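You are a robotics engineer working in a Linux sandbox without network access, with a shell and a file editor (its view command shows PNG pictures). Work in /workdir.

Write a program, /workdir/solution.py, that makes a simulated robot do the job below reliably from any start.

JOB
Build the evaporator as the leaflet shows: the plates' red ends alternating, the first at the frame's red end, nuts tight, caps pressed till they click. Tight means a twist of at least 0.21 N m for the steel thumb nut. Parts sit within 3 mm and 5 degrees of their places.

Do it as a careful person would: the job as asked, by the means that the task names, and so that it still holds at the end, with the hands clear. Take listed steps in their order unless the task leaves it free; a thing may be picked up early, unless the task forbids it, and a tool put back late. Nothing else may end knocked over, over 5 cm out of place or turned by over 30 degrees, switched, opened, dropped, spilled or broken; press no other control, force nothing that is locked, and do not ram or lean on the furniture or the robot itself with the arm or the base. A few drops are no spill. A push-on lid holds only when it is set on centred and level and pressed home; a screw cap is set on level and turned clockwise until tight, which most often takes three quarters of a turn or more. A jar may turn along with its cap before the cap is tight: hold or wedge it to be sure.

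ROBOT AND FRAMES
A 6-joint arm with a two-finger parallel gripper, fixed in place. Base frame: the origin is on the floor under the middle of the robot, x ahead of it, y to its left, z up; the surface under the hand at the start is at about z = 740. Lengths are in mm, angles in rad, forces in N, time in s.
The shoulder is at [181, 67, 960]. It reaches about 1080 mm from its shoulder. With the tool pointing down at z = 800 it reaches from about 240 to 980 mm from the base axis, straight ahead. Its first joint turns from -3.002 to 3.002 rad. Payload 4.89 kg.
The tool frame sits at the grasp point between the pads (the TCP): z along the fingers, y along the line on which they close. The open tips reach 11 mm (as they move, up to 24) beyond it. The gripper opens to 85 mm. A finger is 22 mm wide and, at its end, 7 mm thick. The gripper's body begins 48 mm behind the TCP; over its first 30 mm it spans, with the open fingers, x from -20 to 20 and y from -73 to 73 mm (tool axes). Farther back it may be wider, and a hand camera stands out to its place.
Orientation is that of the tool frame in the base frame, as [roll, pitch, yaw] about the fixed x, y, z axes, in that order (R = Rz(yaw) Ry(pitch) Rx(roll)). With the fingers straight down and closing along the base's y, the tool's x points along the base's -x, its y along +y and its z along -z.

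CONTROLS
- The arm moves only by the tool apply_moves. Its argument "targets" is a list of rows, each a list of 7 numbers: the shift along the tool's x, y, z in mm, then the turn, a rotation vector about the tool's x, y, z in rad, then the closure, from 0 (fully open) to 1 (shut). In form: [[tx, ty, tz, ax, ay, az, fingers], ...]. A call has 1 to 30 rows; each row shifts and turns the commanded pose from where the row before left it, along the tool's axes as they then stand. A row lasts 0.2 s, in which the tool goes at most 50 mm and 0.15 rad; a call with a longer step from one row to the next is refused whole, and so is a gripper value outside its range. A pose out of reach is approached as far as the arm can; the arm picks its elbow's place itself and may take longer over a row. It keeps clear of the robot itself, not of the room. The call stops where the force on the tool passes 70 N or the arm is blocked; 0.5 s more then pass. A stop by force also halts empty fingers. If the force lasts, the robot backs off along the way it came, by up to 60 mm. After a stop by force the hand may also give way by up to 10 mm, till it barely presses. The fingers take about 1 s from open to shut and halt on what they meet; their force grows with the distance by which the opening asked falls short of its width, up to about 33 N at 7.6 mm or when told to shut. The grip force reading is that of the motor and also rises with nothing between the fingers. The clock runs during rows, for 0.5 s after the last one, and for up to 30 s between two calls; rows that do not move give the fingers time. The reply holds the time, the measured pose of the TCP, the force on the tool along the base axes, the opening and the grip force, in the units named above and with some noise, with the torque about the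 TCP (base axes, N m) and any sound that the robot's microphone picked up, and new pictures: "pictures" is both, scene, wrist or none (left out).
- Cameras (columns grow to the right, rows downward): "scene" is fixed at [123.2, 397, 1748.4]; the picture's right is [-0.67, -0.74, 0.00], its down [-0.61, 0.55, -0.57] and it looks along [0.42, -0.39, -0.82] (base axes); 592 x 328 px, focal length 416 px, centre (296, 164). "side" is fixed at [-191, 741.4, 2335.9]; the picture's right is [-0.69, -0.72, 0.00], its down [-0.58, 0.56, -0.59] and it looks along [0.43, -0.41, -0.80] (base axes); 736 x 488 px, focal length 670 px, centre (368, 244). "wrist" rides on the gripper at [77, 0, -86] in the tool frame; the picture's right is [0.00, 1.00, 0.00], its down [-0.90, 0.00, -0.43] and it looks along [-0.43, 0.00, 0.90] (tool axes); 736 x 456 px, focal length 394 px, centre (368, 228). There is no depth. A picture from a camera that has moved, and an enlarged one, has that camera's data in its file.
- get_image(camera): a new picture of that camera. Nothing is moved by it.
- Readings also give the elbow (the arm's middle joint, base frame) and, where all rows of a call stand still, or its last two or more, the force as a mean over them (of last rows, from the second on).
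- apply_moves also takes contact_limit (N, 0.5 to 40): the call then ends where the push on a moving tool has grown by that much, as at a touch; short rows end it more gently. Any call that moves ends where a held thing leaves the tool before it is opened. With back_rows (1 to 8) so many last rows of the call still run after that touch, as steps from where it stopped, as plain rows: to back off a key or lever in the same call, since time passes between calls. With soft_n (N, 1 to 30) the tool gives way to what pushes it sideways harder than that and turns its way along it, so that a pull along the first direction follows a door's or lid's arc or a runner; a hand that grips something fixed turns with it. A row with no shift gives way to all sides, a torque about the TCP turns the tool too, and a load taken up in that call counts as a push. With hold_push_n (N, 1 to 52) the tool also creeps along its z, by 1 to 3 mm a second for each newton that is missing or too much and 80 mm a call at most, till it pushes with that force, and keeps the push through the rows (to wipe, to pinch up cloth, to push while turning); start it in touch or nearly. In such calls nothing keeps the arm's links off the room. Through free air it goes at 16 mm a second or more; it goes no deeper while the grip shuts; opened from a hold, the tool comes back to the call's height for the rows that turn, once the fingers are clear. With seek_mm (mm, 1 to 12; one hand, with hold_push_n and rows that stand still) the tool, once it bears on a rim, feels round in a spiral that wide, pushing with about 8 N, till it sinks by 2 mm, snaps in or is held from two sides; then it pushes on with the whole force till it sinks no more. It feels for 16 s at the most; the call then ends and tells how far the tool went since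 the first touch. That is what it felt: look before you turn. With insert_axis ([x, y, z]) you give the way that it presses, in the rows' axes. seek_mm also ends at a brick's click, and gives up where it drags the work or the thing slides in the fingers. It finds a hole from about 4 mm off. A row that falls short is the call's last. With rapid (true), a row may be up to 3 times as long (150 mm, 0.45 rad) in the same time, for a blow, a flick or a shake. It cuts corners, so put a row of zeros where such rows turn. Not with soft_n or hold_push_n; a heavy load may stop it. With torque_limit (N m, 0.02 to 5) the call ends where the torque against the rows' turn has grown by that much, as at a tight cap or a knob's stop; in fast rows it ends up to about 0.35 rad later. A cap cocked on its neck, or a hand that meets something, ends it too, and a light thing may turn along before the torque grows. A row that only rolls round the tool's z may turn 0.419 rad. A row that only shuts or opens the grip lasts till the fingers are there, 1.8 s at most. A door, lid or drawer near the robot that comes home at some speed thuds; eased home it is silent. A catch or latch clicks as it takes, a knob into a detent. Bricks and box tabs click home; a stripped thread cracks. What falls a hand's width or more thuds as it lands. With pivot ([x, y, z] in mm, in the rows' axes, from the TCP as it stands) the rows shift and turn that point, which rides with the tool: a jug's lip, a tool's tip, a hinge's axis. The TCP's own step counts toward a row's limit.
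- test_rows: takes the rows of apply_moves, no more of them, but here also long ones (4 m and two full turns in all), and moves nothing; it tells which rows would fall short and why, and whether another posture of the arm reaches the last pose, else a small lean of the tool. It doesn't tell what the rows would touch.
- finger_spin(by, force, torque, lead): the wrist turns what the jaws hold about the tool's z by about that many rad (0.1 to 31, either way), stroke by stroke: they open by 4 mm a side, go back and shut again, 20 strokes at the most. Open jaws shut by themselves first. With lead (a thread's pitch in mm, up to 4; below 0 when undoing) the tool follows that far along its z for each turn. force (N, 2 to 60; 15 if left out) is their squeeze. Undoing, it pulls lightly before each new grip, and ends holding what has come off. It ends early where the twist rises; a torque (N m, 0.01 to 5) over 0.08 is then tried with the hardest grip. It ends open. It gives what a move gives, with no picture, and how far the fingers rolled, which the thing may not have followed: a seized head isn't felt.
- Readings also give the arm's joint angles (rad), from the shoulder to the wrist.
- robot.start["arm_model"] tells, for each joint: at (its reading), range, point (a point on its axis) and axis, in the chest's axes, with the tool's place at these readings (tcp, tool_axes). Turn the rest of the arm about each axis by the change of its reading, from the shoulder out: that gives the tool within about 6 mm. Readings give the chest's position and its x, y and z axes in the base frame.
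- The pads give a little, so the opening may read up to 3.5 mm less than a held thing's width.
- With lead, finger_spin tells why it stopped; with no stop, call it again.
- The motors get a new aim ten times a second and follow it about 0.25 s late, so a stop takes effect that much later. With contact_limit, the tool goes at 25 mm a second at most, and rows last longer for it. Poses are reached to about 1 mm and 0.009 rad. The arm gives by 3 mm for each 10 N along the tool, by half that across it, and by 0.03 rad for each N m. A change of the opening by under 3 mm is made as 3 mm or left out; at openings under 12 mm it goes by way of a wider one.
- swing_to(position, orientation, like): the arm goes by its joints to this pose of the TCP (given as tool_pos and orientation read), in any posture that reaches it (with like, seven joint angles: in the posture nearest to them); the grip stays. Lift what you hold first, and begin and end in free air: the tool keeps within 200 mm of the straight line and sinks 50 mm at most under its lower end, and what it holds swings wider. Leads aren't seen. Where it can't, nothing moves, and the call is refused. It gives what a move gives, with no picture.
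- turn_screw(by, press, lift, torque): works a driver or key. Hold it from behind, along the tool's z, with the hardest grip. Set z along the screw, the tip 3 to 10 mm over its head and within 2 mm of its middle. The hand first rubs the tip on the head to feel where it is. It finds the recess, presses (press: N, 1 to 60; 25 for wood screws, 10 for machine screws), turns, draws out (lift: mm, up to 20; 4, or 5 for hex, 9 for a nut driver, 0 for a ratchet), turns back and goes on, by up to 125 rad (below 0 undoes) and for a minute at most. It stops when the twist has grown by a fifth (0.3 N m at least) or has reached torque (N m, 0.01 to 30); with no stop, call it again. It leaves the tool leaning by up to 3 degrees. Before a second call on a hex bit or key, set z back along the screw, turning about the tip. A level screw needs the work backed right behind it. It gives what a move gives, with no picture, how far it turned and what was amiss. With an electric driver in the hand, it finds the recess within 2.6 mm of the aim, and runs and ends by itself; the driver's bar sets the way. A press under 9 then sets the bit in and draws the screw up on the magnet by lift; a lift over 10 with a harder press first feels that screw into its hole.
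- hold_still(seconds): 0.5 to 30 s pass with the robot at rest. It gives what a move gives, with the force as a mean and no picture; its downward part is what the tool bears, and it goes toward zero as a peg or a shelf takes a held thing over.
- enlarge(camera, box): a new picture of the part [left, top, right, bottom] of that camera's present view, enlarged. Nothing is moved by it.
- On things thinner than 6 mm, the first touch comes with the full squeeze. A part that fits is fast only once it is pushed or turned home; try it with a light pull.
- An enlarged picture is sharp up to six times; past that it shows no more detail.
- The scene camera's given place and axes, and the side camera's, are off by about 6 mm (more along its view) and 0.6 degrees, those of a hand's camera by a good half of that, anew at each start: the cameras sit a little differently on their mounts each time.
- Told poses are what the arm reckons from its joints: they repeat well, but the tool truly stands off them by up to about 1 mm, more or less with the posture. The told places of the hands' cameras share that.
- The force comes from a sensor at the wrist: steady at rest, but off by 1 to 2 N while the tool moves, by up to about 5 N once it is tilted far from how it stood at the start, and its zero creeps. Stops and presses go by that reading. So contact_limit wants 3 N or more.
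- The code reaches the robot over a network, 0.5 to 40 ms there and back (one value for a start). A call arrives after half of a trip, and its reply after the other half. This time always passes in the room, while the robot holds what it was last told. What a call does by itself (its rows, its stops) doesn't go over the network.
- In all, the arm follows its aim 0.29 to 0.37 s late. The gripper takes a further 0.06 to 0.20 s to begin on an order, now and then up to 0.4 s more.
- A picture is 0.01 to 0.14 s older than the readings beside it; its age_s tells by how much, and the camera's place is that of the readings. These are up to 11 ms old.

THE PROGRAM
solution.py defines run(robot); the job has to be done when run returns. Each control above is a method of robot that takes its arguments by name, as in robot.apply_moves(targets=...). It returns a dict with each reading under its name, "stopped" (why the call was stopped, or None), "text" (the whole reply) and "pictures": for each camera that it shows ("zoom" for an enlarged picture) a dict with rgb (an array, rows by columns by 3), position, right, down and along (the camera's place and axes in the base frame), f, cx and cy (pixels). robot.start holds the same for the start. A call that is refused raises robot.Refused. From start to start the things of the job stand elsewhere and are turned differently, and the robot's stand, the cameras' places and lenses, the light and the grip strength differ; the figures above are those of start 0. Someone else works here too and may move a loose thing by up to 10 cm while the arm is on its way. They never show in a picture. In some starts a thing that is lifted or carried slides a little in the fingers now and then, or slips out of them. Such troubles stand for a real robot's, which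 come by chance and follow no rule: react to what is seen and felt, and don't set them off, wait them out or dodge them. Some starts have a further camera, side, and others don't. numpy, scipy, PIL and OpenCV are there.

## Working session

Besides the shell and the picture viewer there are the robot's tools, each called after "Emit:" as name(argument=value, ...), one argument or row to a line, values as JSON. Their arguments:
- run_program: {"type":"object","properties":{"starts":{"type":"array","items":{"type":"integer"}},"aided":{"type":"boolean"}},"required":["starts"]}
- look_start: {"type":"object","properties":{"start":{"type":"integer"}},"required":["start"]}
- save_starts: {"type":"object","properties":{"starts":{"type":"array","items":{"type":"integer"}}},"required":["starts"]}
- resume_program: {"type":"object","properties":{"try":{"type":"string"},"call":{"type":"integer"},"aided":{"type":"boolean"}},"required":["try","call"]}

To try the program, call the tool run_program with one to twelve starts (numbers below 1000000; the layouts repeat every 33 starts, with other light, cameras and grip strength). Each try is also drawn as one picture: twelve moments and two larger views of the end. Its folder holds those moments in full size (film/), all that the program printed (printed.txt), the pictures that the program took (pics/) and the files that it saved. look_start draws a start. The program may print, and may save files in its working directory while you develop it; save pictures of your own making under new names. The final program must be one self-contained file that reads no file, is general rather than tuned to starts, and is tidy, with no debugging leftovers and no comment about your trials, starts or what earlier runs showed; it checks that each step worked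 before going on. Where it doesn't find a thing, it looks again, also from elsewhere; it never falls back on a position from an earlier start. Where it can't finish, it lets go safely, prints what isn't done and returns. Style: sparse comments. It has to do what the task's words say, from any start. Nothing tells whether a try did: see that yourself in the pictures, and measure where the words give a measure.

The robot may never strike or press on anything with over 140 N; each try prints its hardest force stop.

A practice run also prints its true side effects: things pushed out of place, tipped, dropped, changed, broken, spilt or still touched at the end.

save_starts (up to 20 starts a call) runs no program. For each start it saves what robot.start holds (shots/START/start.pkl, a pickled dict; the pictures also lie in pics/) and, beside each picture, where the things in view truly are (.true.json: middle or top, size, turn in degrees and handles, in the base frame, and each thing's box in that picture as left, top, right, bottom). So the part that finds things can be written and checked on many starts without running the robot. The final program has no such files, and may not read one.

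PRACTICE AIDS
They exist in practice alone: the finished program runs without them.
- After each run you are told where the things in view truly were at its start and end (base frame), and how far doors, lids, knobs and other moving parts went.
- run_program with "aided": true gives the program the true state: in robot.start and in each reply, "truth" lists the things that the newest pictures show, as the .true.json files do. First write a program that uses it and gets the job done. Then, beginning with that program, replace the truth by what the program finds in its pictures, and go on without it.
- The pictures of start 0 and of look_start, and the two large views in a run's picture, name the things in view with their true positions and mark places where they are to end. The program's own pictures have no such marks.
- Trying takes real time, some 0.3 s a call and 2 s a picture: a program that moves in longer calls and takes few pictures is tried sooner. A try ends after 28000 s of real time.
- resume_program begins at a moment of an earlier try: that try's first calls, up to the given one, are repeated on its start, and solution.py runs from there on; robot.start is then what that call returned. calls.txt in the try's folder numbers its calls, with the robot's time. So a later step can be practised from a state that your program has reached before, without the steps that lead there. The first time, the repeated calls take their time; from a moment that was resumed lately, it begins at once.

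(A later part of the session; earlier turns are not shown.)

```bash
cd /workdir && cat src/b_see.py
```

```text
# ---------------------------------------------------------------- the parts' edges

BLUE, RED, YELLOW, DARK, BEAD, ANY, STEEL = range(7)
LEAST_STEP = vec(0.12, 0.12, 0.12, 0.12, 0.15, 0.05, 0.12)


def samples(points, tangents, kind, low, fillet):
    """Rows of: point, the point that counts instead where its wall faces the camera (NaN: none), tangent, fillet, kind."""
    return np.column_stack([points, low, tangents, np.tile([fillet, kind], (len(points), 1))])


def line(a, b, z, kind, n, wall=0.0, fillet=0.0):
    """An edge that has its colour on the left."""
    a, b = vec(*a, z), vec(*b, z)
    points = a + np.outer((np.arange(n) + 0.5) / n, b - a)
    return samples(points, np.tile(unit(b - a), (n, 1)), kind, points - wall * UP, fillet)


def ring(x, y, z, radius, kind, n, wall=0.0, flare=0.0, hole=False):
    a = (np.arange(n) + 0.5) * 2 * np.pi / n
    out = np.column_stack([np.cos(a), np.sin(a), 0 * a])
    points = vec(x, y, z) + radius * out
    return samples(points, np.cross(UP, out) * (-1 if hole else 1), kind, points + flare * out - wall * UP, 0)


def box(low, high):
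    return vec(*low), vec(*high)


STUDS = [(-33, -46), (33, 46), (33, -46), (-33, 46)]
PORTS = [(69, -13.5), (69, 13.5), (-69, -13.5), (-69, 13.5)]
RACK, BED, STUD_TOP, PLATE_PITCH = 14.0, 24.0, 81.0, 4.0
COVER_TOP, PORT_TOP = 6.0, 32.0
STACK_TOP = BED + 8 * PLATE_PITCH


def frame_edges():
    rim = dict(wall=7.6, fillet=1.5)
    return np.vstack([line((-114, -58), (100, -58), 12.9, BLUE, 50, **rim),
                      line((100, 58), (-114, 58), 12.9, BLUE, 50, **rim),
                      line((-118.1, 56), (-118.1, -56), 12.9, BLUE, 56, **rim),
                      line((118.3, -56), (118.3, 56), 12.9, RED, 36, **rim),
                      line((103.75, -56), (103.75, -32), 14.4, BLUE, 10), line((103.75, 32), (103.75, 56), 14.4, BLUE, 10)]
                     + [ring(x, y, STUD_TOP, 3.15, ANY, 20, wall=np.nan) for x, y in STUDS])


def plate_edges():
    edges = [line((-76, -25.2), (76, -25.2), 3, BEAD, 40), line((50, 25.1), (-50, 25.1), 3, BEAD, 28),
             line((83.5, 26), (83.5, 8), 3.7, RED, 8), line((83.5, -8), (83.5, -26), 3.7, RED, 8),
             line((100, 8), (100, 21), 3.7, RED, 6, wall=3), line((100, -21), (100, -8), 3.7, RED, 6, wall=3)]
    for s in (-1, 1):
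        edges += [line((s * 80.9, -21), (s * 80.9, -7), 3, BEAD, 8), line((s * 55.1, 22), (s * 62.9, 2), 3, BEAD, 8),
                  line((s * 67, -1.4), (s * 77, -2.6), 3, BEAD, 5), ring(s * 68.9, 13.4, 3, 9.77, BEAD, 24)]
    return np.vstack(edges)


def cover_edges():
    corners = [(-105, -57), (105, -57), (105, 57), (-105, 57)]
    return np.vstack([line(a, b, COVER_TOP, BLUE, int(norm(vec(*a) - b) / 4), wall=np.nan)
                      for a, b in zip(corners, corners[1:] + corners)]
                     + [ring(x, y, PORT_TOP, 5.5, DARK, 24) for x, y in PORTS])


class Part:
    """A kind of part; its origin is the middle of its underside, and x points to its red end."""

    def __init__(self, name, edges, size, count=1, width=0.0, opening=0.0, tips=0.0, waist=0.0):
        self.name, self.edges, self.height, self.count = name, edges, size[2], count
        self.box = box((-size[0] / 2, -size[1] / 2, 0), (size[0] / 2, size[1] / 2, size[2]))
        self.corners = np.array(list(product(*zip(*self.box))))
        self.round, self.span = size[0] == size[1], max(20.0, 0.6 * size[1])
        # Its width between the pads, their opening on the way in, the heights of their tips and of the hold.
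        self.width, self.opening, self.tips, self.waist = width, opening, tips, waist


FRAME = Part("frame", frame_edges(), (240, 120, 14))
PLATE = Part("channel plate", plate_edges(), (200, 56, 4), 8, width=56, opening=70, tips=-2.5, waist=1.5)
COVER = Part("pressure plate", cover_edges(), (210, 114, 6), width=12, opening=34, tips=8.5, waist=15)
NUT = Part("nut", ring(0, 0, 15, 4.3, DARK, 32), (28, 28, 15), 4, width=27.5, opening=46, tips=2.5, waist=10)
CAP = Part("cap", ring(0, 0, 17.5, 10.85, YELLOW, 48, wall=17, flare=0.4), (22, 22, 18), 4,
           width=21.6, opening=40, tips=9, waist=14)
STUD_EDGES = ring(0, 0, STUD_TOP - 2, 4, STEEL, 40, wall=np.nan)
PORT_EDGES = ring(0, 0, STACK_TOP + PORT_TOP - 0.5, 5.5, DARK, 32)
NUT_RIM = ring(0, 0, 15, 13.45, ANY, 56, wall=np.nan)
NUT_FACE = np.vstack([NUT_RIM, ring(0, 0, 15, 4.3, ANY, 24, hole=True)])


def finger_boxes(gap):
    y, z = gap / 2, tip_reach(gap)
    one = [((-12, y - 0.5, z - 40), (12, y + 8.5, z + 0.5)), ((-15, y + 2, z - 80), (15, y + 19, z - 8)),
           ((-21, y - 8, -60), (21, y + 26, z - 42)), ((-15, y, -70), (15, 75, z - 52))]
    return [box(lo, hi) for lo, hi in one] + [box((lo[0], -hi[1], lo[2]), (hi[0], -lo[1], hi[2])) for lo, hi in one]


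# ---------------------------------------------------------------- pictures

def camera_of(picture):
    axes = np.array([picture["right"], picture["down"], picture["along"]], float).T
    return Pose(picture["position"], Rotation.from_matrix(axes).as_matrix())


class View:
    """A picture of the hand camera, which is told to sit at `eye` on the tool and truly sits off that by `mount`."""

    def __init__(self, picture, eye, mount, gap, screens):
        self.f, self.centre = picture["f"], vec(picture["cx"] - 0.5, picture["cy"] - 0.5)
        self.told = camera_of(picture)
        self.tool = self.told @ eye.inv()
        self.screens = [(self.tool, b) for b in finger_boxes(gap)] + screens
        self.remount(mount)
        rgb = picture["rgb"].astype(np.float32)
        grey = rgb[(np.ptp(rgb, axis=2) < 0.3 * rgb.mean(2)) & (rgb.mean(2) > 70) & (rgb.max(2) < 250)]
        white = np.median(grey[grey.sum(1) >= np.median(grey.sum(1))], 0) if len(grey) > 2000 else vec(1, 1, 1)
        self.rgb = rgb / (150 * white / white.mean()).astype(np.float32)
        r, g, b = cv2.split(self.rgb)
        dark = -np.log((r + g + b) / 3 + 0.15)
        self.layers = [b - r, r - g, g - b, -(r + g + b) / 3, dark, np.log(self.rgb + 0.15), r - b]

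    def remount(self, mount):
        self.camera = self.told @ Pose(mount[:3], rotv(mount[3:]))

    def pixels(self, points):
        p = self.camera.inv().at(points)
        return self.f * p[..., :2] / np.maximum(p[..., 2:], 1) + self.centre

    def rays(self, uv):
        uv = np.asarray(uv, float)
        return np.concatenate([(uv - self.centre) / self.f, np.ones(uv.shape[:-1] + (1,))], -1) @ self.camera.R.T

    def on_level(self, uv, z):
        d = self.rays(uv)
        return self.camera.t + d * (z - self.camera.t[2]) / np.minimum(d[..., 2:], -0.05)

    def in_line(self, a, b, within):
        """Whether two points lie on much the same line of sight."""
        return norm(np.subtract(*self.on_level(self.pixels([a, b]), TABLE))) < within

    def inside(self, uv):
        h, w = self.rgb.shape[:2]
        return ((uv > 1) & (uv < [w - 2, h - 2])).all(-1)

    def shows(self, points, screens=()):
        """Which points lie in the picture with no known box in front of them."""
        points = np.atleast_2d(points)
        seen = self.inside(self.pixels(points))
        for pose, (low, high) in [*self.screens, *screens]:
            local = pose.inv()
            eye = local.at(self.camera.t)
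            way = local.at(points) - eye + 1e-9
            a, b = (low - eye) / way, (high - eye) / way
            seen &= np.maximum(np.minimum(a, b).max(1), 0) > np.minimum(np.maximum(a, b).min(1), 1)
        return seen

    def match(self, edges, pose, reach, screens=()):
        """Looks across each edge for its like. Gives the model points, the normals of the planes through the
        camera and the edges found, which were found, which should show, and a pixel's size."""
        eye = self.camera.t
        P, T, kind = pose.at(edges[:, :3]), edges[:, 6:9] @ pose.R.T, edges[:, 10].astype(int)
        facing = (np.cross(T, pose.R[:, 2]) * (eye - P)).sum(1) > 0
        usable = ~facing | np.isfinite(edges[:, 5])
        P = np.where((facing & usable)[:, None], pose.at(edges[:, 3:6]), P)
        out = unit(np.cross(T, eye - P))
        P = P + out * edges[:, 9:10]
        pixel = float(np.median(np.linalg.norm(P - eye, axis=1))) / self.f
        step, blur = pixel / 2, max(0.9 * pixel, reach / 8)
        k = int((reach + 3 * max(blur, 1)) / step)
        s = np.arange(-k, k + 1) * step
        uv = self.pixels(P[:, None] + out[:, None] * s[:, None]).astype(np.float32)
        shown = usable & self.inside(uv).all(1) & self.shows(P + out, screens) & self.shows(P - out, screens)
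        score = np.zeros(uv.shape[:2])
        for c in np.unique(kind):
            i = kind == c
            cut = cv2.remap(self.layers[c], uv[i, :, 0], uv[i, :, 1], cv2.INTER_LINEAR).astype(float)
            if c == BEAD:
                sigma = max(blur, 0.9) / step
                score[i] = -2 * sigma ** 2 * gaussian_filter1d(cut, sigma, axis=1, order=2, mode="nearest")
            else:
                slope = -2.5 * blur / step * gaussian_filter1d(cut, blur / step, axis=1, order=1, mode="nearest")
                score[i] = np.sqrt((slope ** 2).mean(2)) if c == ANY else slope
        rows = np.arange(len(P))
        peak = np.zeros(score.shape, bool)
        peak[:, 1:-1] = (score[:, 1:-1] >= score[:, :-2]) & (score[:, 1:-1] > score[:, 2:])
        peak &= (np.abs(s) <= reach) & (score > LEAST_STEP[kind, None])
        j = np.argmax(np.where(peak, score * (1 - 0.4 * (s / reach) ** 2), -1), 1).clip(1, 2 * k - 1)
        a, b, c = score[rows, j - 1], score[rows, j], score[rows, j + 1]
        offset = s[j] + step * np.clip(0.5 * (a - c) / np.minimum(a - 2 * b + c, -1e-9), -1, 1)
        normal = unit(np.cross(T, eye - P - out * offset[:, None]))
        return P, normal, shown & peak.any(1), shown, pixel


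def solve(J, miss, scale, hold, held=0.0):
    """A robust least-squares step; `hold` ties each unknown to where it was at first, `held` ago."""
    x = np.zeros(J.shape[1])
    for spread in (4, 2, 1, 1):
        w = 1 / (1 + ((miss + J @ x) / (spread * scale)) ** 2)
        x = -np.linalg.solve(J.T @ (J * w[:, None]) + np.diag(hold ** 2), J.T @ (w * miss) + hold ** 2 * held)
    return x


def pose_terms(pose, P, normal):
    local = normal @ pose.R
    return np.hstack([local, np.cross(pose.inv().at(P), local)])


FIXED = 1e5
# How firmly a fit holds on to: shift x, y, z; turn x, y, z; the swell of all edges by blur or glare.
LEVEL = vec(0.02, 0.02, FIXED, FIXED, FIXED, 1, FIXED)
RAISED = vec(0.02, 0.02, 1, FIXED, FIXED, 1, FIXED)
TILTED = vec(0.02, 0.02, 0.05, 2, 2, 1, FIXED)
ROUND = vec(0.02, 0.02, FIXED, FIXED, FIXED, FIXED, 2)
CENTRED = vec(0.02, 0.02, FIXED, FIXED, FIXED, FIXED, FIXED)
SLIDING = vec(2, 2, 0.02, FIXED, FIXED, FIXED, 2)
STILL = np.full(7, FIXED)
WIDE, NEAR = (9, 6, 4, 2.5, 1.5, 1.2), (4, 2.5, 1.5, 1.2)


class Fit:
    """The pose at which some edges best match a view, and the share of the visible ones that agree."""

    def __init__(self, edges, pose, view, hold, reaches=NEAR, screens=()):
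        moved = np.zeros(7)
        for reach in reaches:
            pixel = norm(pose.t - view.camera.t) / view.f
            P, normal, found, shown, pixel = view.match(edges, pose, max(reach, 1.6 * pixel), screens)
            J = np.column_stack([pose_terms(pose, P, normal), np.ones(len(P))])[found]
            miss = (normal * (P - view.camera.t)).sum(1)[found]
            x = solve(J, miss, max(reach / 5, pixel / 3), hold, moved)
            pose, moved = pose @ Pose(x[:3], rotv(x[3:6])), moved + np.r_[x[:6], 0]
        agree = np.abs(miss + J @ x) < max(0.45, 0.7 * pixel)
        self.pose, self.count, self.share = pose, int(agree.sum()), agree.sum() / max(shown.sum(), 1)
        self.firmness = float(np.linalg.eigvalsh(J[agree, :2].T @ J[agree, :2])[0])

    def good(self, share=0.6, firmness=5.0):
        return self.share >= share and self.firmness >= firmness


def calibrate(views, pose):
    """The hand camera's true place on its mount and the frame's pose, from several views of the frame."""
    mount, hold = np.zeros(6), np.r_[0.3, 0.3, 0.3, 60, 60, 60, LEVEL[:6]]
    for reach in (9, 7, 5, 3, 2, 1.5, 1.2):
        J, miss = [], []
        for view in views:
            view.remount(mount)
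            P, normal, found, _, _ = view.match(FRAME.edges, pose, reach)
            J.append(np.hstack([-pose_terms(view.camera, P, normal), pose_terms(pose, P, normal)])[found])
            miss.append((normal * (P - view.camera.t)).sum(1)[found])
        x = solve(np.vstack(J), np.concatenate(miss), reach / 4, hold, np.r_[mount, np.zeros(6)])
        mount, pose = mount + x[:6], pose @ Pose(x[6:9], rotv(x[9:]))
    return mount, pose


# ---------------------------------------------------------------- finding parts

def patches(view, colour, z):
    """Patches of a colour, laid on the level z: middle, length, width, and the heading of the long side."""
    r, g, b = cv2.split(cv2.GaussianBlur(view.rgb, (0, 0), 0.7))
    mask = {"red": (r > 1.45 * g) & (r - g > 0.15), "blue": (b > 1.4 * r) & (b - r > 0.12) & (b > 1.1 * g),
            "yellow": (g > 1.7 * b) & (g - b > 0.2) & (g > 0.72 * r), "brass": (r > 1.2 * b) & (r - b > 0.1)}[colour]
    for contour in cv2.findContours(mask.astype(np.uint8), cv2.RETR_EXTERNAL, cv2.CHAIN_APPROX_NONE)[0]:
        if len(contour) >= 12:
            points = view.on_level(contour[:, 0], z)[:, :2].astype(np.float32)
            middle, (length, width), angle = cv2.minAreaRect(points)
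            yield vec(*middle, z), max(length, width), min(length, width), np.radians(angle + 90 * (width > length))


def heading_across(a, b):
    return np.arctan2(*(a - b)[1::-1]) + np.pi / 2


def guess_frames(view):
    for middle, length, width, heading in patches(view, "red", TABLE + 12):
        if 50 < length < 135 and width < 34:
            for side in (-1, 1):
                for slide in [0] if length > 110 else [length / 2 - 60, 60 - length / 2]:
                    yield flat(*middle[:2], TABLE, heading + side * np.pi / 2) @ Pose([-112, slide, 0])


def guess_plates(view):
    for z in (TABLE + RACK, TABLE):
        tabs = [p[0] for p in patches(view, "red", z + 3.7) if 13 < p[1] < 30 and p[2] > 8]
        for a, b in permutations(tabs, 2):
            if 29 < norm(a - b) < 39:
                yield flat(*(a + b)[:2] / 2, z, heading_across(a, b)) @ Pose([-91.5, 0, 0])


def guess_covers(view):
    for middle, length, width, heading in patches(view, "blue", TABLE + COVER_TOP):
        if 150 < length < 235 and 90 < width < 135:
            for slide in [0] if length > 200 else [length / 2 - 105, 105 - length / 2]:
                yield flat(*middle[:2], TABLE, heading) @ Pose([slide, 0, 0])


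def guess_aslant(part, view, known):
    """Ways in which a fallen plate may lie, from a pair of its red tabs or of its ports that no known one has."""
    colour, mark = ("red", vec(91.5, 17, 3.7)) if part is PLATE else ("brass", vec(69, 13.5, PORT_TOP))
    taken = [view.pixels(pose.at(mark * [x, y, 1])) for pose in known for x in (-1, 1) for y in (-1, 1)]
    marks = [p[0] for p in patches(view, colour, TABLE) if 12 < p[1] < 48 and p[2] > 0.5 * p[1]
             and all(norm(view.pixels(p[0]) - uv) > 10 for uv in taken)]
    eye = view.camera.t
    for a, b in permutations(marks, 2):
        middle = eye + ((a + b) / 2 - eye) * 2 * mark[1] / norm(a - b)
        if -15 < middle[2] - mark[2] - TABLE < 110 and view.shows(middle)[0]:
            for pitch, roll in product(np.arange(-0.5, 0.55, 0.1), (0, -0.25, 0.25)):
                R = rotz(heading_across(a, b)) @ rotv([0, pitch, 0]) @ rotv([roll, 0, 0])
                pose = Pose(middle - R @ (mark * [1, 0, 1]), R)
                if -20 < pose.at(part.corners)[:, 2].min() - TABLE < 90:
                    yield pose


def guess_caps(view, z):
    for middle, length, width, _ in patches(view, "yellow", z + 9):
        if 17 < width < 32 and length < 48:
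            yield flat(*middle[:2], z)


def guess_nuts(view, z):
    """Dark spots of a bore's size in an even grey ring."""
    h, w = view.rgb.shape[:2]
    corners = view.on_level([[0, 0], [w, 0], [0, h], [w, h]], z)[:, :2]
    low = np.maximum(corners.min(0), view.camera.t[:2] - 550)
    high = np.minimum(corners.max(0), view.camera.t[:2] + 550)
    x, y = np.meshgrid(np.arange(low[0], high[0]), np.arange(low[1], high[1]))
    uv = view.pixels(np.dstack([x, y, np.full(x.shape, z + NUT.height)])).astype(np.float32)
    dark, tint = (cv2.remap(layer, uv[..., 0], uv[..., 1], cv2.INTER_LINEAR)
                  for layer in (view.layers[BEAD], np.ptp(view.layers[ANY], axis=2)))
    radius = np.hypot(*np.mgrid[-12:13, -12:13])

    def mean(image, inner, outer):
        kernel = ((radius >= inner) & (radius <= outer)).astype(np.float32)
        return cv2.filter2D(image, -1, kernel / kernel.sum())

    around = mean(dark, 6.5, 11)
    uneven = np.sqrt(np.maximum(mean(dark ** 2, 6.5, 11) - around ** 2, 0))
    score = (mean(dark, 0, 3.3) - around - 1.5 * uneven) * view.inside(uv) * (mean(tint, 6.5, 11) < 0.25)
    rows, cols = np.nonzero((score > 0.08) & (score == cv2.dilate(score, np.ones((15, 15), np.uint8))))
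    for i in np.argsort(-score[rows, cols])[:30]:
        yield flat(x[rows[i], cols[i]], y[rows[i], cols[i]], z)


def distinct(part, fits, view):
    """The poses of the good fits, the surest first, without those that stand for the same part."""
    kept = []
    for fit in sorted(fits, key=lambda f: -f.count - 10 * (f.pose.t[2] > TABLE + RACK / 2)):
        if fit.good() and fit.count > 0.33 * len(part.edges) and not any(view.in_line(fit.pose.t, p.t, 18) for p in kept):
            kept.append(fit.pose)
    return kept


def find_flat(part, view):
    """The frames or plates of a kind that lie flat in a view."""
    guesses = {FRAME: guess_frames, PLATE: guess_plates, COVER: guess_covers}[part](view)
    rough = [Fit(part.edges, pose, view, LEVEL, WIDE) for pose in guesses]
    hold = RAISED if part is PLATE else TILTED
    return distinct(part, [Fit(part.edges, fit.pose, view, hold) for fit in rough if fit.good(0.2)], view)


def find_aslant(part, view, known):
    rough = [Fit(part.edges, pose, view, TILTED, WIDE[:3]) for pose in guess_aslant(part, view, known)]
    fits = [Fit(part.edges, fit.pose, view, TILTED, WIDE[1:]) for fit in sorted(rough, key=lambda f: -f.count)[:12]]
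    return distinct(part, [fit for fit in fits if fit.good(0.7)], view)


def find_round(part, view, z, screens):
    """The nuts or caps that stand on a level."""
    if part is CAP:
        fits = [Fit(CAP.edges, pose, view, ROUND, NEAR, screens) for pose in guess_caps(view, z)]
    else:
        fits = [Fit(NUT.edges, pose, view, ROUND, NEAR[1:], screens) for pose in guess_nuts(view, z)]
        fits = [fit for fit in fits if fit.good(0.9) and Fit(NUT_RIM, fit.pose, view, STILL, [1.6]).share > 0.3]
    return distinct(part, fits, view)


def find_leaflet(first, second):
    """The standing leaflet, as a list of one box or none, from the print that two views have in common."""
    sift = cv2.SIFT_create(contrastThreshold=0.02)
    (keys, looks), (keys2, looks2) = (
        sift.detectAndCompute(cv2.convertScaleAbs(v.rgb.mean(2), alpha=150), None) for v in (first, second))
    if min(len(keys), len(keys2)) < 30:
        return []
    pairs = [m for m, n in cv2.BFMatcher().knnMatch(looks, looks2, k=2) if m.distance < 0.85 * n.distance]
    a = unit(first.rays(np.reshape([keys[m.queryIdx].pt for m in pairs], (-1, 2))))
    b = unit(second.rays(np.reshape([keys2[m.trainIdx].pt for m in pairs], (-1, 2))))
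    across, base = np.cross(a, b), second.camera.t - first.camera.t
    depth = (np.cross(base, b) * across).sum(1) / ((across ** 2).sum(1) + 1e-12)
    points = first.camera.t + a * depth[:, None]
    points = points[(np.abs(unit(across) @ base) < 3) & (depth > 80) & (depth < 900) & (points[:, 2] > TABLE + 30)]
    best = points[:0]
    for p, q, r in np.random.default_rng(0).choice(points, (400, 3)) if len(points) >= 20 else []:
        normal = unit(np.cross(q - p, r - p))
        near = points[np.abs((points - p) @ normal) < 5]
        if norm(normal[:2]) > 0.5 and len(near) > len(best):
            best = near
    if len(best) < 20:
        return []
    normal = np.linalg.svd(best - best.mean(0), full_matrices=False)[2][2]
    normal *= np.sign(normal @ (first.camera.t - best[0]))
    along = unit(np.cross(UP, normal))
    pose = Pose(best.mean(0), np.column_stack([along, np.cross(normal, along), normal]))
    x, y, _ = np.sort(pose.inv().at(best), axis=0).T
    return [(pose, box((x[1] - 40, (TABLE - pose.t[2]) / pose.R[2, 1], -120), (x[-2] + 40, y[-2] + 25, 2)))]
```

```bash
cd /workdir && cat src/c_job.py
```

```text
# ---------------------------------------------------------------- room for the hand

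HIGH = TABLE + 320.0
CARRY = TABLE + 110.0
THREAD_START, CAP_SEAT = STACK_TOP + 12.0, STACK_TOP + 14.5
TIGHT, HOLDING = 0.34, 0.28
SWING = 1.9


def hand_balls(gap):
    """Balls that cover the hand and its camera, in the tool's axes: x, y, z, radius."""
    y, z = gap / 2, tip_reach(gap)
    finger = [(x, y + 4, z - up, 4.5) for x in (-7, 0, 7) for up in (4, 12)]
    finger += [(0, y + 8, z - 26, 12), (0, y + 12, z - 50, 18), (0, 46, -65, 26)]
    body = [(0, 0, -85, 44), (0, 0, -130, 48), (0, 0, -185, 48), (0, 0, -242, 60), (77, 0, -86, 25), (48, 0, -100, 24)]
    return np.array(finger + [(x, -y, z, r) for x, y, z, r in finger] + body)


def clearance(centres, radii, boxes):
    least = 1e3
    for pose, (low, high) in boxes:
        p = pose.inv().at(centres)
        outside = np.maximum(low - p, p - high)
        least = min(least, (np.linalg.norm(outside.clip(0), axis=1) + outside.max(1).clip(None, 0) - radii).min())
    return least


def grip_on(part, turn, pitch, lean=0.0):
    """The tool's pose in the part's axes; a pitched pad keeps its lowest corner at the part's tip height."""
    R = rotv([lean, 0, 0]) @ down(turn, pitch)
    aside = 0.0 if not part.round else 8 * abs(np.sin(pitch))
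    beyond = (part.waist - part.tips - (11 - aside) * abs(np.sin(pitch))) / np.cos(pitch)
    tips = part.waist * UP + R[:, 2] * beyond - R[:, 0] * aside * np.sign(pitch)
    return Pose(tips - R[:, 2] * tip_reach(part.width), R)


def apart(a, b):
    return norm((a.t - b.t)[:2])


class Slipped(Exception):
    pass


# ---------------------------------------------------------------- the job

class Job:
    def __init__(self, robot):
        self.robot, self.arm = robot, Arm(robot)
        self.eye, self.mount = self.arm.pose.inv() @ camera_of(robot.start["pictures"]["wrist"]), np.zeros(6)
        self.frame, self.clearing, self.leaflet, self.racks = None, None, [], []
        self.loose = {part: [] for part in (PLATE, COVER, NUT, CAP)}
        self.built, self.surveys = [], 0
        self.held, self.in_hand, self.taken_at, self.lost_at = None, None, None, None

    def fitted(self, part):
        return [seat for kind, seat in self.built if kind is part]

    # ---- getting about

    def room(self, tool, gap, boxes):
        """The least distance of the hand, the wrist and the forearm from some boxes."""
        arm, balls = self.arm, hand_balls(gap)
        centre, out, _, _ = arm.wrist(tool.t, tool.R[:, 2])
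        end = arm.forearm_end(tool)
        links = [centre - arm.WRIST_LINK * out] + [end + (arm.base - end) * s for s in (0, 0.08, 0.16, 0.24, 0.32)]
        return clearance(np.vstack([tool.at(balls[:, :3]), links]), np.r_[balls[:, 3], [55] * len(links)], boxes)

    def go(self, goal, gap=None):
        """Travels through free air, round the front of the leaflet where that is in the way."""
        arm, routes = self.arm, []

        def room(pose):
            if not arm.reaches(pose):
                return -100
            load = (pose @ self.in_hand).at(self.held.edges[::8, :3]) if self.held else [pose.t]
            return min(self.room(pose, arm.gap, self.leaflet), clearance(load, 10, self.leaflet))

        goal = arm.pulled_in(goal)
        front = unit(self.leaflet[0][0].R[:, 2] * [1, 1, 0]) if self.leaflet else np.zeros(3)
        enough = min(20, room(arm.aim), room(goal)) - 3
        for a, b in [(0, 0), (0, 70), (70, 0), (70, 70), (140, 0), (0, 140), (140, 140), (250, 70), (70, 250), (250, 250)]:
            route = [pose.shifted(d * front) for pose, d in ((arm.aim, a), (goal, b)) if d] + [goal]
            legs = zip([arm.aim] + route, route)
            routes.append((min(room(pose) for leg in legs for pose in arm.path(*leg, 12)), route))
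            if routes[-1][0] >= enough:
                break
        done = arm.move(*max(routes, key=lambda r: r[0])[1], gap=gap)
        self.check_grip()
        if not done and norm(arm.pose.t - goal.t) > 25:
            raise Failed("the arm did not get through: %s" % arm.read["stopped"])

    def raised(self, tool):
        """The tool's pose lifted until the fingertips and what they hold are over the studs."""
        lowest = tool.at([0, 0, tip_reach(self.held.width if self.held else 0)])[2]
        if self.held:
            lowest = min(lowest, (tool @ self.in_hand).at(self.held.corners)[:, 2].min())
        return tool.shifted(max(0.0, CARRY - lowest) * UP)

    def rise(self):
        start = self.arm.aim
        top = self.raised(start)
        if self.arm.reaches(top):
            self.arm.move(top, step=25)
        else:
            self.arm.move(start.shifted(30 * UP), self.arm.pulled_in(top), step=25)
        self.check_grip()

    def check_grip(self):
        if self.held and not -4.5 < self.arm.gap - self.held.width < 2.5:
            raise Slipped

    # ---- looking

    def look(self):
        picture = self.robot.get_image(camera="wrist")["pictures"]["wrist"]
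        return View(picture, self.eye, self.mount, self.arm.gap, self.leaflet)

    def look_from(self, radius, bearing, z=HIGH, turn=0.0, pitch=0.0):
        spot = self.arm.base + radius * vec(np.cos(bearing), np.sin(bearing), 0)
        self.go(Pose([*spot[:2], z], down(bearing + turn, pitch)), FULL_GAP)
        return self.look()

    def look_round(self, point, z):
        """Views of a point from three sides, each from a place well clear of the leaflet."""
        radius, bearing = norm((point - self.arm.base)[:2]), self.arm.bearing(point)
        for back, aside, turn in ((60, 0, 0), (20, -50, 1.57), (20, 50, -1.57)):
            yield self.look_from(max(radius - back, 380), bearing + aside / radius, z, turn)

    def survey(self, middle):
        """Views of the table on both sides of a bearing; each survey looks from other places."""
        spots = [[(460, -0.6), (460, 0), (460, 0.6), (700, 0.6), (700, 0.2), (700, -0.2), (700, -0.6)],
                 [(540, -0.3), (400, 0), (540, 0.3), (540, 0.9), (800, 0.75), (800, 0.4), (620, 0), (800, -0.4),
                  (800, -0.75), (540, -0.9)],
                 [(620, a) for a in np.arange(-1.4, 1.5, 0.4)] + [(380, a) for a in (1.1, 0.4, -0.4, -1.1)]]
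        self.surveys += 1
        self.go(Pose([*self.arm.aim.t[:2], HIGH], down(self.arm.bearing(self.arm.aim.t))))
        for radius, turn in spots[(self.surveys - 1) % len(spots)]:
            yield self.look_from(radius, middle + turn)

    def begin(self):
        """Finds the frame and the leaflet, calibrates the hand camera on the frame, and lists the loose parts."""
        arm, scene = self.arm, self.robot.start["pictures"]["scene"]
        eye, along = vec(*scene["position"]), vec(*scene["along"])
        middle = arm.bearing(eye + along * (TABLE - eye[2]) / along[2])
        for _ in range(4):
            views = list(self.survey(middle))
            frames = [(norm(pose.t - view.camera.t), pose) for view in views for pose in find_flat(FRAME, view)]
            if not frames:
                continue
            seen = min(frames, key=lambda f: f[0])[1]
            radius, middle = norm((seen.t - arm.base)[:2]), arm.bearing(seen.t)
            pair = [self.look_from(radius - 60, middle + a, HIGH - 20, -2 * a, 0.45) for a in (-0.11, 0.11)]
            self.leaflet = find_leaflet(*pair)
            close = [self.look_from(radius - back, middle, TABLE + z, turn) for back, z, turn in
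                     [(110, 220, 0), (40, 190, 1.57), (0, 120, 1.57), (0, 120, 0), (0, 120, -1.57), (40, 190, -1.57)]]
            seen = (find_flat(FRAME, close[0]) + [seen])[0]
            mount, frame = calibrate(close, flat(*seen.t[:2], TABLE, seen.yaw))
            if all(Fit(FRAME.edges, frame, view, LEVEL).good(0.5) for view in close):
                break
        else:
            raise Failed("the frame was not found")
        self.mount, self.frame = mount, frame
        for view in views + pair:
            view.remount(mount)
        self.leaflet = find_leaflet(*pair)
        for view in views:
            view.screens += self.leaflet
        for part in self.loose:
            for view in views + close[:1]:
                self.notice(part, view)
        self.search(COVER)
        self.clearing = self.loose[COVER][0].t
        self.racks = [(flat(*pose.t[:2], TABLE, pose.yaw), box((-65, -46, 0), (65, 46, RACK))) for pose in self.loose[PLATE]]

    def notice(self, part, view, fallen=False):
        """Brings the list of loose parts of a kind up to date, also with fallen ones; gives those that the view shows."""
        if part.round:
            screens = [(self.frame, box((-122, -62, 0), (122, 62, STUD_TOP + 10)))]
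            if part is NUT:
                screens += [(pose, box(p.box[0] - [3, 3, RACK], p.box[1] + [3, 3, 28 if p is COVER else 3]))
                            for p in (PLATE, COVER) for pose in self.loose[p]]
            seen = find_round(part, view, TABLE, screens)
            for pose in find_round(part, view, TABLE + STACK_TOP + COVER_TOP, []) if fallen else []:
                place = self.frame.inv().at(pose.t)[:2]
                if (np.abs(place) < (105, 57)).all() and min(norm(place - post) for post in STUDS + PORTS) > 15:
                    seen.append(pose)
        else:
            known = [self.frame @ seat for seat in self.fitted(part)] if part is PLATE else []
            seen = find_flat(part, view)
            seen += find_aslant(part, view, seen + known) if fallen else []
            seen = [pose for pose in seen if not any(
                view.in_line(pose.t, other.t, 12) and abs(wrap(pose.yaw - other.yaw)) < 0.1 for other in known)]
        for pose in seen:
            self.forget(part, pose)
        self.loose[part] += seen
        return seen

    def forget(self, part, pose):
        self.loose[part] = [other for other in self.loose[part] if apart(other, pose) > part.span]

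    def search(self, part):
        """Looks about until all parts of a kind are accounted for: round the hand first, then all over the table."""
        middle = self.arm.bearing(self.frame.t)
        views = chain(self.look_round(self.arm.aim.t, TABLE + 250), *(self.survey(middle) for _ in range(3)))
        while len(self.loose[part]) + len(self.fitted(part)) < part.count:
            view = next(views, None)
            if view is None:
                raise Failed("a %s is nowhere to be seen" % part.name)
            self.notice(part, view, True)

    def bulk(self):
        """Boxes round what has been built so far."""
        def post(x, y, half, top):
            return self.frame, box((x - half, y - half, 0), (x + half, y + half, top))

        boxes = [(self.frame, box((-100, -28, 0), (100, 28, BED + PLATE_PITCH * len(self.fitted(PLATE)))))]
        if self.fitted(COVER):
            boxes += [(self.frame, box((-102, -54, STACK_TOP), (102, 54, STACK_TOP + COVER_TOP - 2))),
                      (self.frame, box((-40, -6, 0), (40, 6, STACK_TOP + 23)))]
            boxes += [post(x, y, 8, STACK_TOP + PORT_TOP - 2.5) for x, y in PORTS]
        return boxes + [post(*seat.t[:2], part.width / 2, seat.t[2] + part.height) for part, seat in self.built if part.round]

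    def see_frame(self, view, guessed=False):
        """Measures the frame anew, by the pressure plate once that hides it; tells whether its place is sure."""
        load = [(view.tool @ self.in_hand, self.held.box)] if self.held else []
        part, z = (COVER, STACK_TOP) if self.fitted(COVER) else (FRAME, 0)
        fit = Fit(part.edges, self.frame.shifted(z * UP), view, RAISED, WIDE[1:], self.bulk() + load)
        unmoved = not guessed and fit.good(0.55, 3) and apart(fit.pose, self.frame) < (2.5 if z else 2)
        clear = fit.good(0.7, 15) and fit.count >= (70 if z else 90)
        if clear and not (unmoved and COVER in (part, self.held)):
            self.frame = flat(*fit.pose.t[:2], TABLE, fit.pose.yaw)
        return clear or unmoved

    def find_frame(self):
        """Looks for the frame all round where it last stood, with what is held off to one side of the view."""
        last = self.frame
        front = last.R[:, 1] * np.sign(last.R[:, 1] @ (self.arm.base - last.t))
        self.rise()
        for (back, along), turn in product([(140, 30), (230, 100), (60, 100)], (0, np.pi)):
            R = down(last.yaw + turn)
            self.go(Pose(last.t + back * front + along * R[:, 0] + 170 * UP, R))
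            view = self.look()
            for self.frame in [last, *guess_frames(view)]:
                if self.see_frame(view, self.frame is not last):
                    return
            self.frame = last
        raise Failed("the frame is no longer to be seen")

    def see_held(self, view, lifted=True):
        """Fits the part between the fingers; a round one that has been lifted can only have slid down."""
        part = self.held
        hold = TILTED if not part.round else SLIDING if lifted else ROUND
        for reaches in NEAR, (14,) + WIDE:
            fit = Fit(NUT_FACE if part is NUT else part.edges, view.tool @ self.in_hand, view, hold, reaches)
            if fit.good():
                self.in_hand = view.tool.inv() @ fit.pose
                return True
        return False

    # ---- picking up

    def choose_grip(self, part, pose):
        """The most upright grip that the arm reaches with room for the fingers, or None."""
        others = [(p, kind.box) for kind, poses in self.loose.items() for p in poses if 8 < apart(p, pose) < 250]
        boxes = self.leaflet + others + self.bulk() + self.studs() + [(self.frame, FRAME.box)]
        if part.round:
            boxes += [rack for rack in self.racks if apart(rack[0], pose) < 250]
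            levels = [[grip_on(part, turn, pitch) for turn in np.arange(0, 6.28, 0.131)]
                      for pitch in (0, 0.1, -0.1, 0.2, -0.2, -0.3, -0.4, -0.5, -0.6, -0.7, -0.8, -0.9)]
        else:
            levels = [[grip_on(part, turn, 0, s * lean) for turn in (0, np.pi) for s in (-1, 1)]
                      for lean in (0, 0.03, 0.06, 0.1, 0.14)]
        best = (-12.0, None)
        for grips in levels:
            for grip in grips:
                tool = pose @ grip
                if self.arm.reaches(tool) and self.arm.reaches(tool.shifted(32 * UP)):
                    room = min(self.room(tool.shifted(up * UP), part.opening, boxes) for up in (0, 40))
                    best = max(best, (min(room, 7) - 0.3 * abs(self.arm.roll(tool)), grip), key=lambda b: b[0])
            if best[0] > 2:
                break
        return best[1]

    def studs(self):
        return [(self.frame, box((x - 4, y - 4, 0), (x + 4, y + 4, STUD_TOP))) for x, y in STUDS]

    def fetch(self, part):
        """Picks up a part: one that lies on others or has just been lost comes first, else the nearest."""
        def order(pose):
            near = self.arm.base if self.lost_at is None else self.lost_at
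            return norm(pose.t - near) - 20 * max(0, pose.at(part.corners)[:, 2].max() - TABLE - RACK - 8)

        for _ in range(10):
            self.search(part)
            for pose in sorted(self.loose[part], key=order):
                grip = self.choose_grip(part, pose)
                if grip:
                    if self.take(part, pose, grip):
                        return
                    break
            else:
                self.loose[part] = []
        raise Failed("no %s could be picked up" % part.name)

    def take(self, part, pose, grip):
        """One try at picking up the part that was seen at a pose."""
        arm, hold = self.arm, ROUND if part.round else TILTED
        self.forget(part, pose)
        self.go(self.raised(pose @ grip), part.opening)
        view = self.look()
        seen = self.notice(part, view, self.lost_at is not None)
        fits = [Fit(part.edges, p, view, hold) for p in seen + [pose] if apart(p, pose) < part.span]
        fits = [fit for fit in fits if fit.good(0.75)]
        grip = fits and self.choose_grip(part, fits[0].pose)
        if not grip:
            return False
        pose = fits[0].pose
        for kind in self.loose:
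            if kind.round and kind is not part:
                self.notice(kind, view)
        self.forget(part, pose)
        self.go(self.raised(pose @ grip))
        for up, options in ((32, {}), (0, dict(step=4, contact_limit=6))):
            arrived = arm.settle((pose @ grip).shifted(up * UP), **options)
            fit = Fit(part.edges, pose, self.look(), hold)
            if not arrived or not fit.good() or apart(fit.pose, pose) > (6 if up else 2.5):
                self.rise()
                return False
            pose = fit.pose
        arm.grip(0)
        self.held, self.in_hand, self.taken_at = part, arm.pose.inv() @ pose, arm.aim
        self.check_grip()
        self.see_held(self.look(), lifted=False)
        self.rise()
        return True

    def let_go(self):
        self.held = None
        self.arm.grip(self.arm.gap + 12)
        self.rise()

    def set_down(self, tool):
        """Lowers what is held until it touches, and opens the fingers."""
        arm = self.arm
        self.go(self.raised(tool))
        arm.settle(tool.shifted(25 * UP), step=15, contact_limit=8)
        arm.move(tool.shifted(-UP), step=3, contact_limit=4)
        self.held = None
        arm.grip(arm.gap + 4)
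        arm.grip(arm.gap + 8)

    # ---- righting a fallen nut or cap

    def clear_spot(self):
        """Where the pressure plate lay; x runs along the frame, the way that leaves the arm most room to swing."""
        front = unit((self.clearing - self.frame.t) * [1, 1, 0])
        spots = [flat(*(self.clearing + 25 * front)[:2], TABLE, self.frame.yaw + turn) for turn in (0, np.pi)]
        return max(spots, key=lambda spot: norm(self.arm.forearm_end(spot @ Pose([0, 0, 25], down(0, -0.96))) - self.arm.base))

    def tip_over(self, part, spot, lying):
        """Gives the part on a spot a quarter turn: grips it from one side and sets it down from the other.
        The pads' corners stay just off the table both times."""
        def hand(x, z, pitch):
            R = down(0, pitch)
            return spot @ Pose(vec(x, 0, z) - R[:, 2] * tip_reach(part.width), R)

        arm = self.arm
        along, up = (part.height / 2, part.width / 2) if lying else (part.width / 2, part.height / 2)
        first, last = hand(7.3 - along, 10, -0.96), hand(up - 10, 7.3, 0.61)
        arm.move(hand(0, 16, 0), hand(7.3 - along, 16, -0.5), first.shifted(6 * UP), gap=part.opening)
        arm.settle(first, step=3, contact_limit=6)
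        arm.grip(0)
        if abs(arm.gap - part.width) > 3:
            return False
        arm.move(first.shifted(25 * UP), last.shifted(25 * UP), step=15)
        arm.settle(last.shifted(6 * UP))
        arm.move(last.shifted(-UP), step=1.5, contact_limit=4)
        arm.grip(part.width + 4)
        arm.grip(part.opening)
        return True

    # ---- putting in place

    def choose_turn(self, seat):
        """The seat, turned as far as the held part allows to where the hand has most room."""
        part = self.held
        turns = np.arange(0, 6.28, np.pi / 18) if part.round else [0, np.pi] if part is COVER else [0]
        boxes = self.leaflet + [(pose, (low, high)) for pose, (low, high) in self.bulk() + self.studs()
                                if norm((low + high)[:2] / 2 - seat.t[:2]) > 5 or high[0] - low[0] > 40]

        def worth(turned):
            tool = self.frame @ turned @ self.in_hand.inv()
            room = self.room(tool, part.width + 12, boxes) if self.arm.reaches(tool.shifted(60 * UP)) else -100
            return min(room, 8) - 0.5 * abs(self.arm.roll(tool))

        return max((seat @ flat(0, 0, 0, turn) for turn in turns), key=worth)

    def aim_at(self, seat):
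        """The tool's pose that seats the held part, from one view of both; None if the frame is not where it was."""
        part, turned = self.held, self.choose_turn(seat)
        tool = self.raised(self.frame @ turned @ self.in_hand.inv())
        if part.round:
            tool = tool.shifted(-50 * unit(tool.R[:, 0] * [1, 1, 0]))
        elif part is COVER:
            tool = tool.shifted(135 * self.frame.R[:, 1] * np.sign(self.frame.R[:, 1] @ (self.arm.base - tool.t)))
        self.go(tool)
        view = self.look()
        self.see_held(view)
        sure = self.see_frame(view)
        target = self.frame @ turned
        if part.round:
            post = self.frame @ flat(*seat.t[:2], 0)
            fit = Fit(STUD_EDGES if part is NUT else PORT_EDGES, post, view, CENTRED)
            if fit.good(0.7) and apart(fit.pose, post) < 3:
                target, sure = target.shifted(fit.pose.t - post.t), True
        return target @ self.in_hand.inv() if sure else None

    def place(self, seat, entry, slack):
        """Lowers the held part from the height `entry` until it rests within `slack` of its seat in the frame."""
        arm, part = self.arm, self.held
        for _ in range(6):
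            tool = self.aim_at(seat)
            if tool is None:
                self.find_frame()
                continue
            self.go(self.raised(tool))
            arm.settle(tool.shifted((entry + 5 - seat.t[2]) * UP), step=10)
            self.check_grip()
            sinks = arm.move(tool.shifted(-2 * UP), step=4, contact_limit=5)
            sinks = sinks and arm.move(tool.shifted(-9 * UP), step=1.5, contact_limit=4)
            self.check_grip()
            if arm.pose.t[2] - tool.t[2] > slack and part is not PLATE:
                arm.seek()
                self.check_grip()
            if not sinks and arm.pose.t[2] - tool.t[2] <= slack:
                return
            self.rise()
        raise Failed("the %s does not go onto its place" % part.name)

    def is_seated(self, part, seat):
        """Looks whether a part sits in its place, from other sides too if the first view does not show it there."""
        edges = NUT_FACE if part is NUT else part.edges
        for view in chain([self.look()], self.look_round(self.frame.at(seat.t), TABLE + 190)):
            self.see_frame(view)
            fit = Fit(edges, self.frame @ seat, view, ROUND if part.round else TILTED)
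            off = (self.frame @ seat).inv() @ fit.pose
            if fit.good() and norm(off.t[:2]) < 2.8 and abs(off.t[2]) < 3 and norm(turn_of(off.R)) < 0.05:
                return True
        return False

    def mount_part(self, part, seat, entry, slack):
        """Fetches a part and puts it in its seat; one that is lost on the way or sits amiss is fetched again."""
        for _ in range(8):
            try:
                self.fetch(part)
                self.place(seat, entry, slack)
                if part is CAP:
                    self.arm.move(self.arm.aim.shifted(-12 * UP), step=1, contact_limit=17)
                felt_home = part is NUT
            except Slipped:
                felt_home = False
            self.let_go()
            self.lost_at = self.arm.aim.t
            self.built.append((part, seat))
            if felt_home or apart(self.arm.aim, self.frame @ seat) < 60 and self.is_seated(part, seat):
                self.lost_at = None
                return
            self.built.pop()
        raise Failed("the %s could not be put in its place" % part.name)

    # ---- the nuts

    def over_nut(self, stud, top):
        """Brings the open fingers down round a nut on its stud, with the nut's face at about the height `top`."""
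        arm = self.arm
        for _ in range(3):
            tool = arm.rolled(self.frame.at([*stud, 135]), -UP, -SWING)
            self.go(tool.shifted(-50 * tool.R[:, 0]), NUT.width + 11)
            view = self.look()
            sure = self.see_frame(view)
            nut = self.frame @ flat(*stud, top - NUT.height)
            fit = Fit(NUT_FACE, nut, view, ROUND)
            if fit.good() and apart(fit.pose, nut) < 3:
                nut = fit.pose
            elif not sure:
                self.find_frame()
                continue
            low = arm.rolled(vec(*nut.t[:2], TABLE + STACK_TOP + COVER_TOP + 3.5 + tip_reach(NUT.width)), -UP, -SWING)
            arm.move(self.raised(low), low.shifted(24 * UP))
            if arm.move(low, step=5, contact_limit=7):
                return low
            self.rise()
        raise Failed("the fingers do not get round a nut")

    def stroke(self, low, snug):
        """Grips the nut, turns it until it is tight or the wrist's swing ends, and lets go.
        Gives the twist that the nut stood at once, and the most that it stood."""
        arm = self.arm
        arm.settle(low)
        arm.grip(0)
        if abs(arm.gap - NUT.width) > 4.5:
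            raise Failed("there is no nut on a stud")
        zero, at_once, most = arm.read["wrist_torque"][2], 0.0, 0.0
        if snug or not arm.twist(2 * SWING, torque_limit=0.15):
            while most < TIGHT and arm.roll(arm.pose) < SWING:
                arm.twist(0.16)
                most = max(most, arm.read["wrist_torque"][2] - zero)
                at_once = most if arm.roll(arm.pose) < 0.7 - SWING else at_once
        arm.grip(NUT.width + 11)
        return at_once, most

    def add_nut(self, stud):
        """Sets a nut on a stud and runs it down nearly to the pressure plate."""
        self.mount_part(NUT, flat(*stud, THREAD_START), STUD_TOP, 7)
        low = self.over_nut(stud, THREAD_START + NUT.height)
        for n in range(7):
            if n:
                self.arm.twist(-2 * SWING)
            if self.stroke(low, False)[1] > 0:
                break
        self.rise()

    def tighten(self):
        """Goes round the nuts crosswise until none of them gives any more."""
        most = dict.fromkeys(STUDS, 0.0)
        for _ in range(14):
            holding = 0
            for stud in STUDS:
                low = self.over_nut(stud, STACK_TOP + COVER_TOP + NUT.height)
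                at_once, most[stud] = self.stroke(low, most[stud] > 0.15)
                holding += at_once >= HOLDING
                self.rise()
            if holding == len(STUDS):
                return
        raise Failed("the nuts do not come tight")

    # ---- the caps

    def add_cap(self, port):
        """Presses a cap onto a port; if that gives no click, the shut fingertips press it again."""
        arm = self.arm
        arm.sounds.clear()
        self.mount_part(CAP, flat(*port, CAP_SEAT), STACK_TOP + PORT_TOP, 5)
        if not arm.clicked():
            top = arm.rolled(self.frame.at([*port, CAP_SEAT + CAP.height + tip_reach(0)]), -UP, 0)
            self.go(self.raised(top), 0)
            arm.grip(0)
            arm.move(top.shifted(8 * UP), step=10)
            arm.move(top.shifted(-12 * UP), step=1, contact_limit=26)
            high = arm.pose.t[2] - top.t[2]
            self.rise()
            if not arm.clicked() and abs(high) > 2:
                raise Failed("a cap does not click home")

    # ---- the whole

    def steps(self):
        plates = [flat(0, 0, BED + k * PLATE_PITCH, k * np.pi) for k in range(PLATE.count)]
        return ([("finding the parts", self.begin)]
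                + [("plate %d" % k, partial(self.mount_part, PLATE, seat, STUD_TOP, 6)) for k, seat in enumerate(plates, 1)]
                + [("the pressure plate", partial(self.mount_part, COVER, flat(0, 0, STACK_TOP), STUD_TOP, 4))]
                + [("nut %d" % k, partial(self.add_nut, stud)) for k, stud in enumerate(STUDS, 1)]
                + [("tightening the nuts", self.tighten)]
                + [("cap %d" % k, partial(self.add_cap, port)) for k, port in enumerate(PORTS, 1)])

    def stand_clear(self):
        """Puts back what is still held, and lifts the open hand away."""
        if self.held:
            with suppress(Failed, Slipped):
                self.rise()
                self.go(self.raised(self.taken_at))
                self.arm.move(self.taken_at, step=5, contact_limit=5)
        self.let_go()
        self.arm.move(self.arm.pulled_in(self.arm.aim.shifted(50 * UP)))


def run(robot):
    job = Job(robot)
    steps = job.steps()
    try:
        while steps:
            steps[0][1]()
            steps.pop(0)
        print("The evaporator is built.")
    except (Failed, robot.Refused) as reason:
        print("Stopped: %s. Not done: %s." % (reason, ", ".join(name for name, _ in steps)))
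    job.stand_clear()
```

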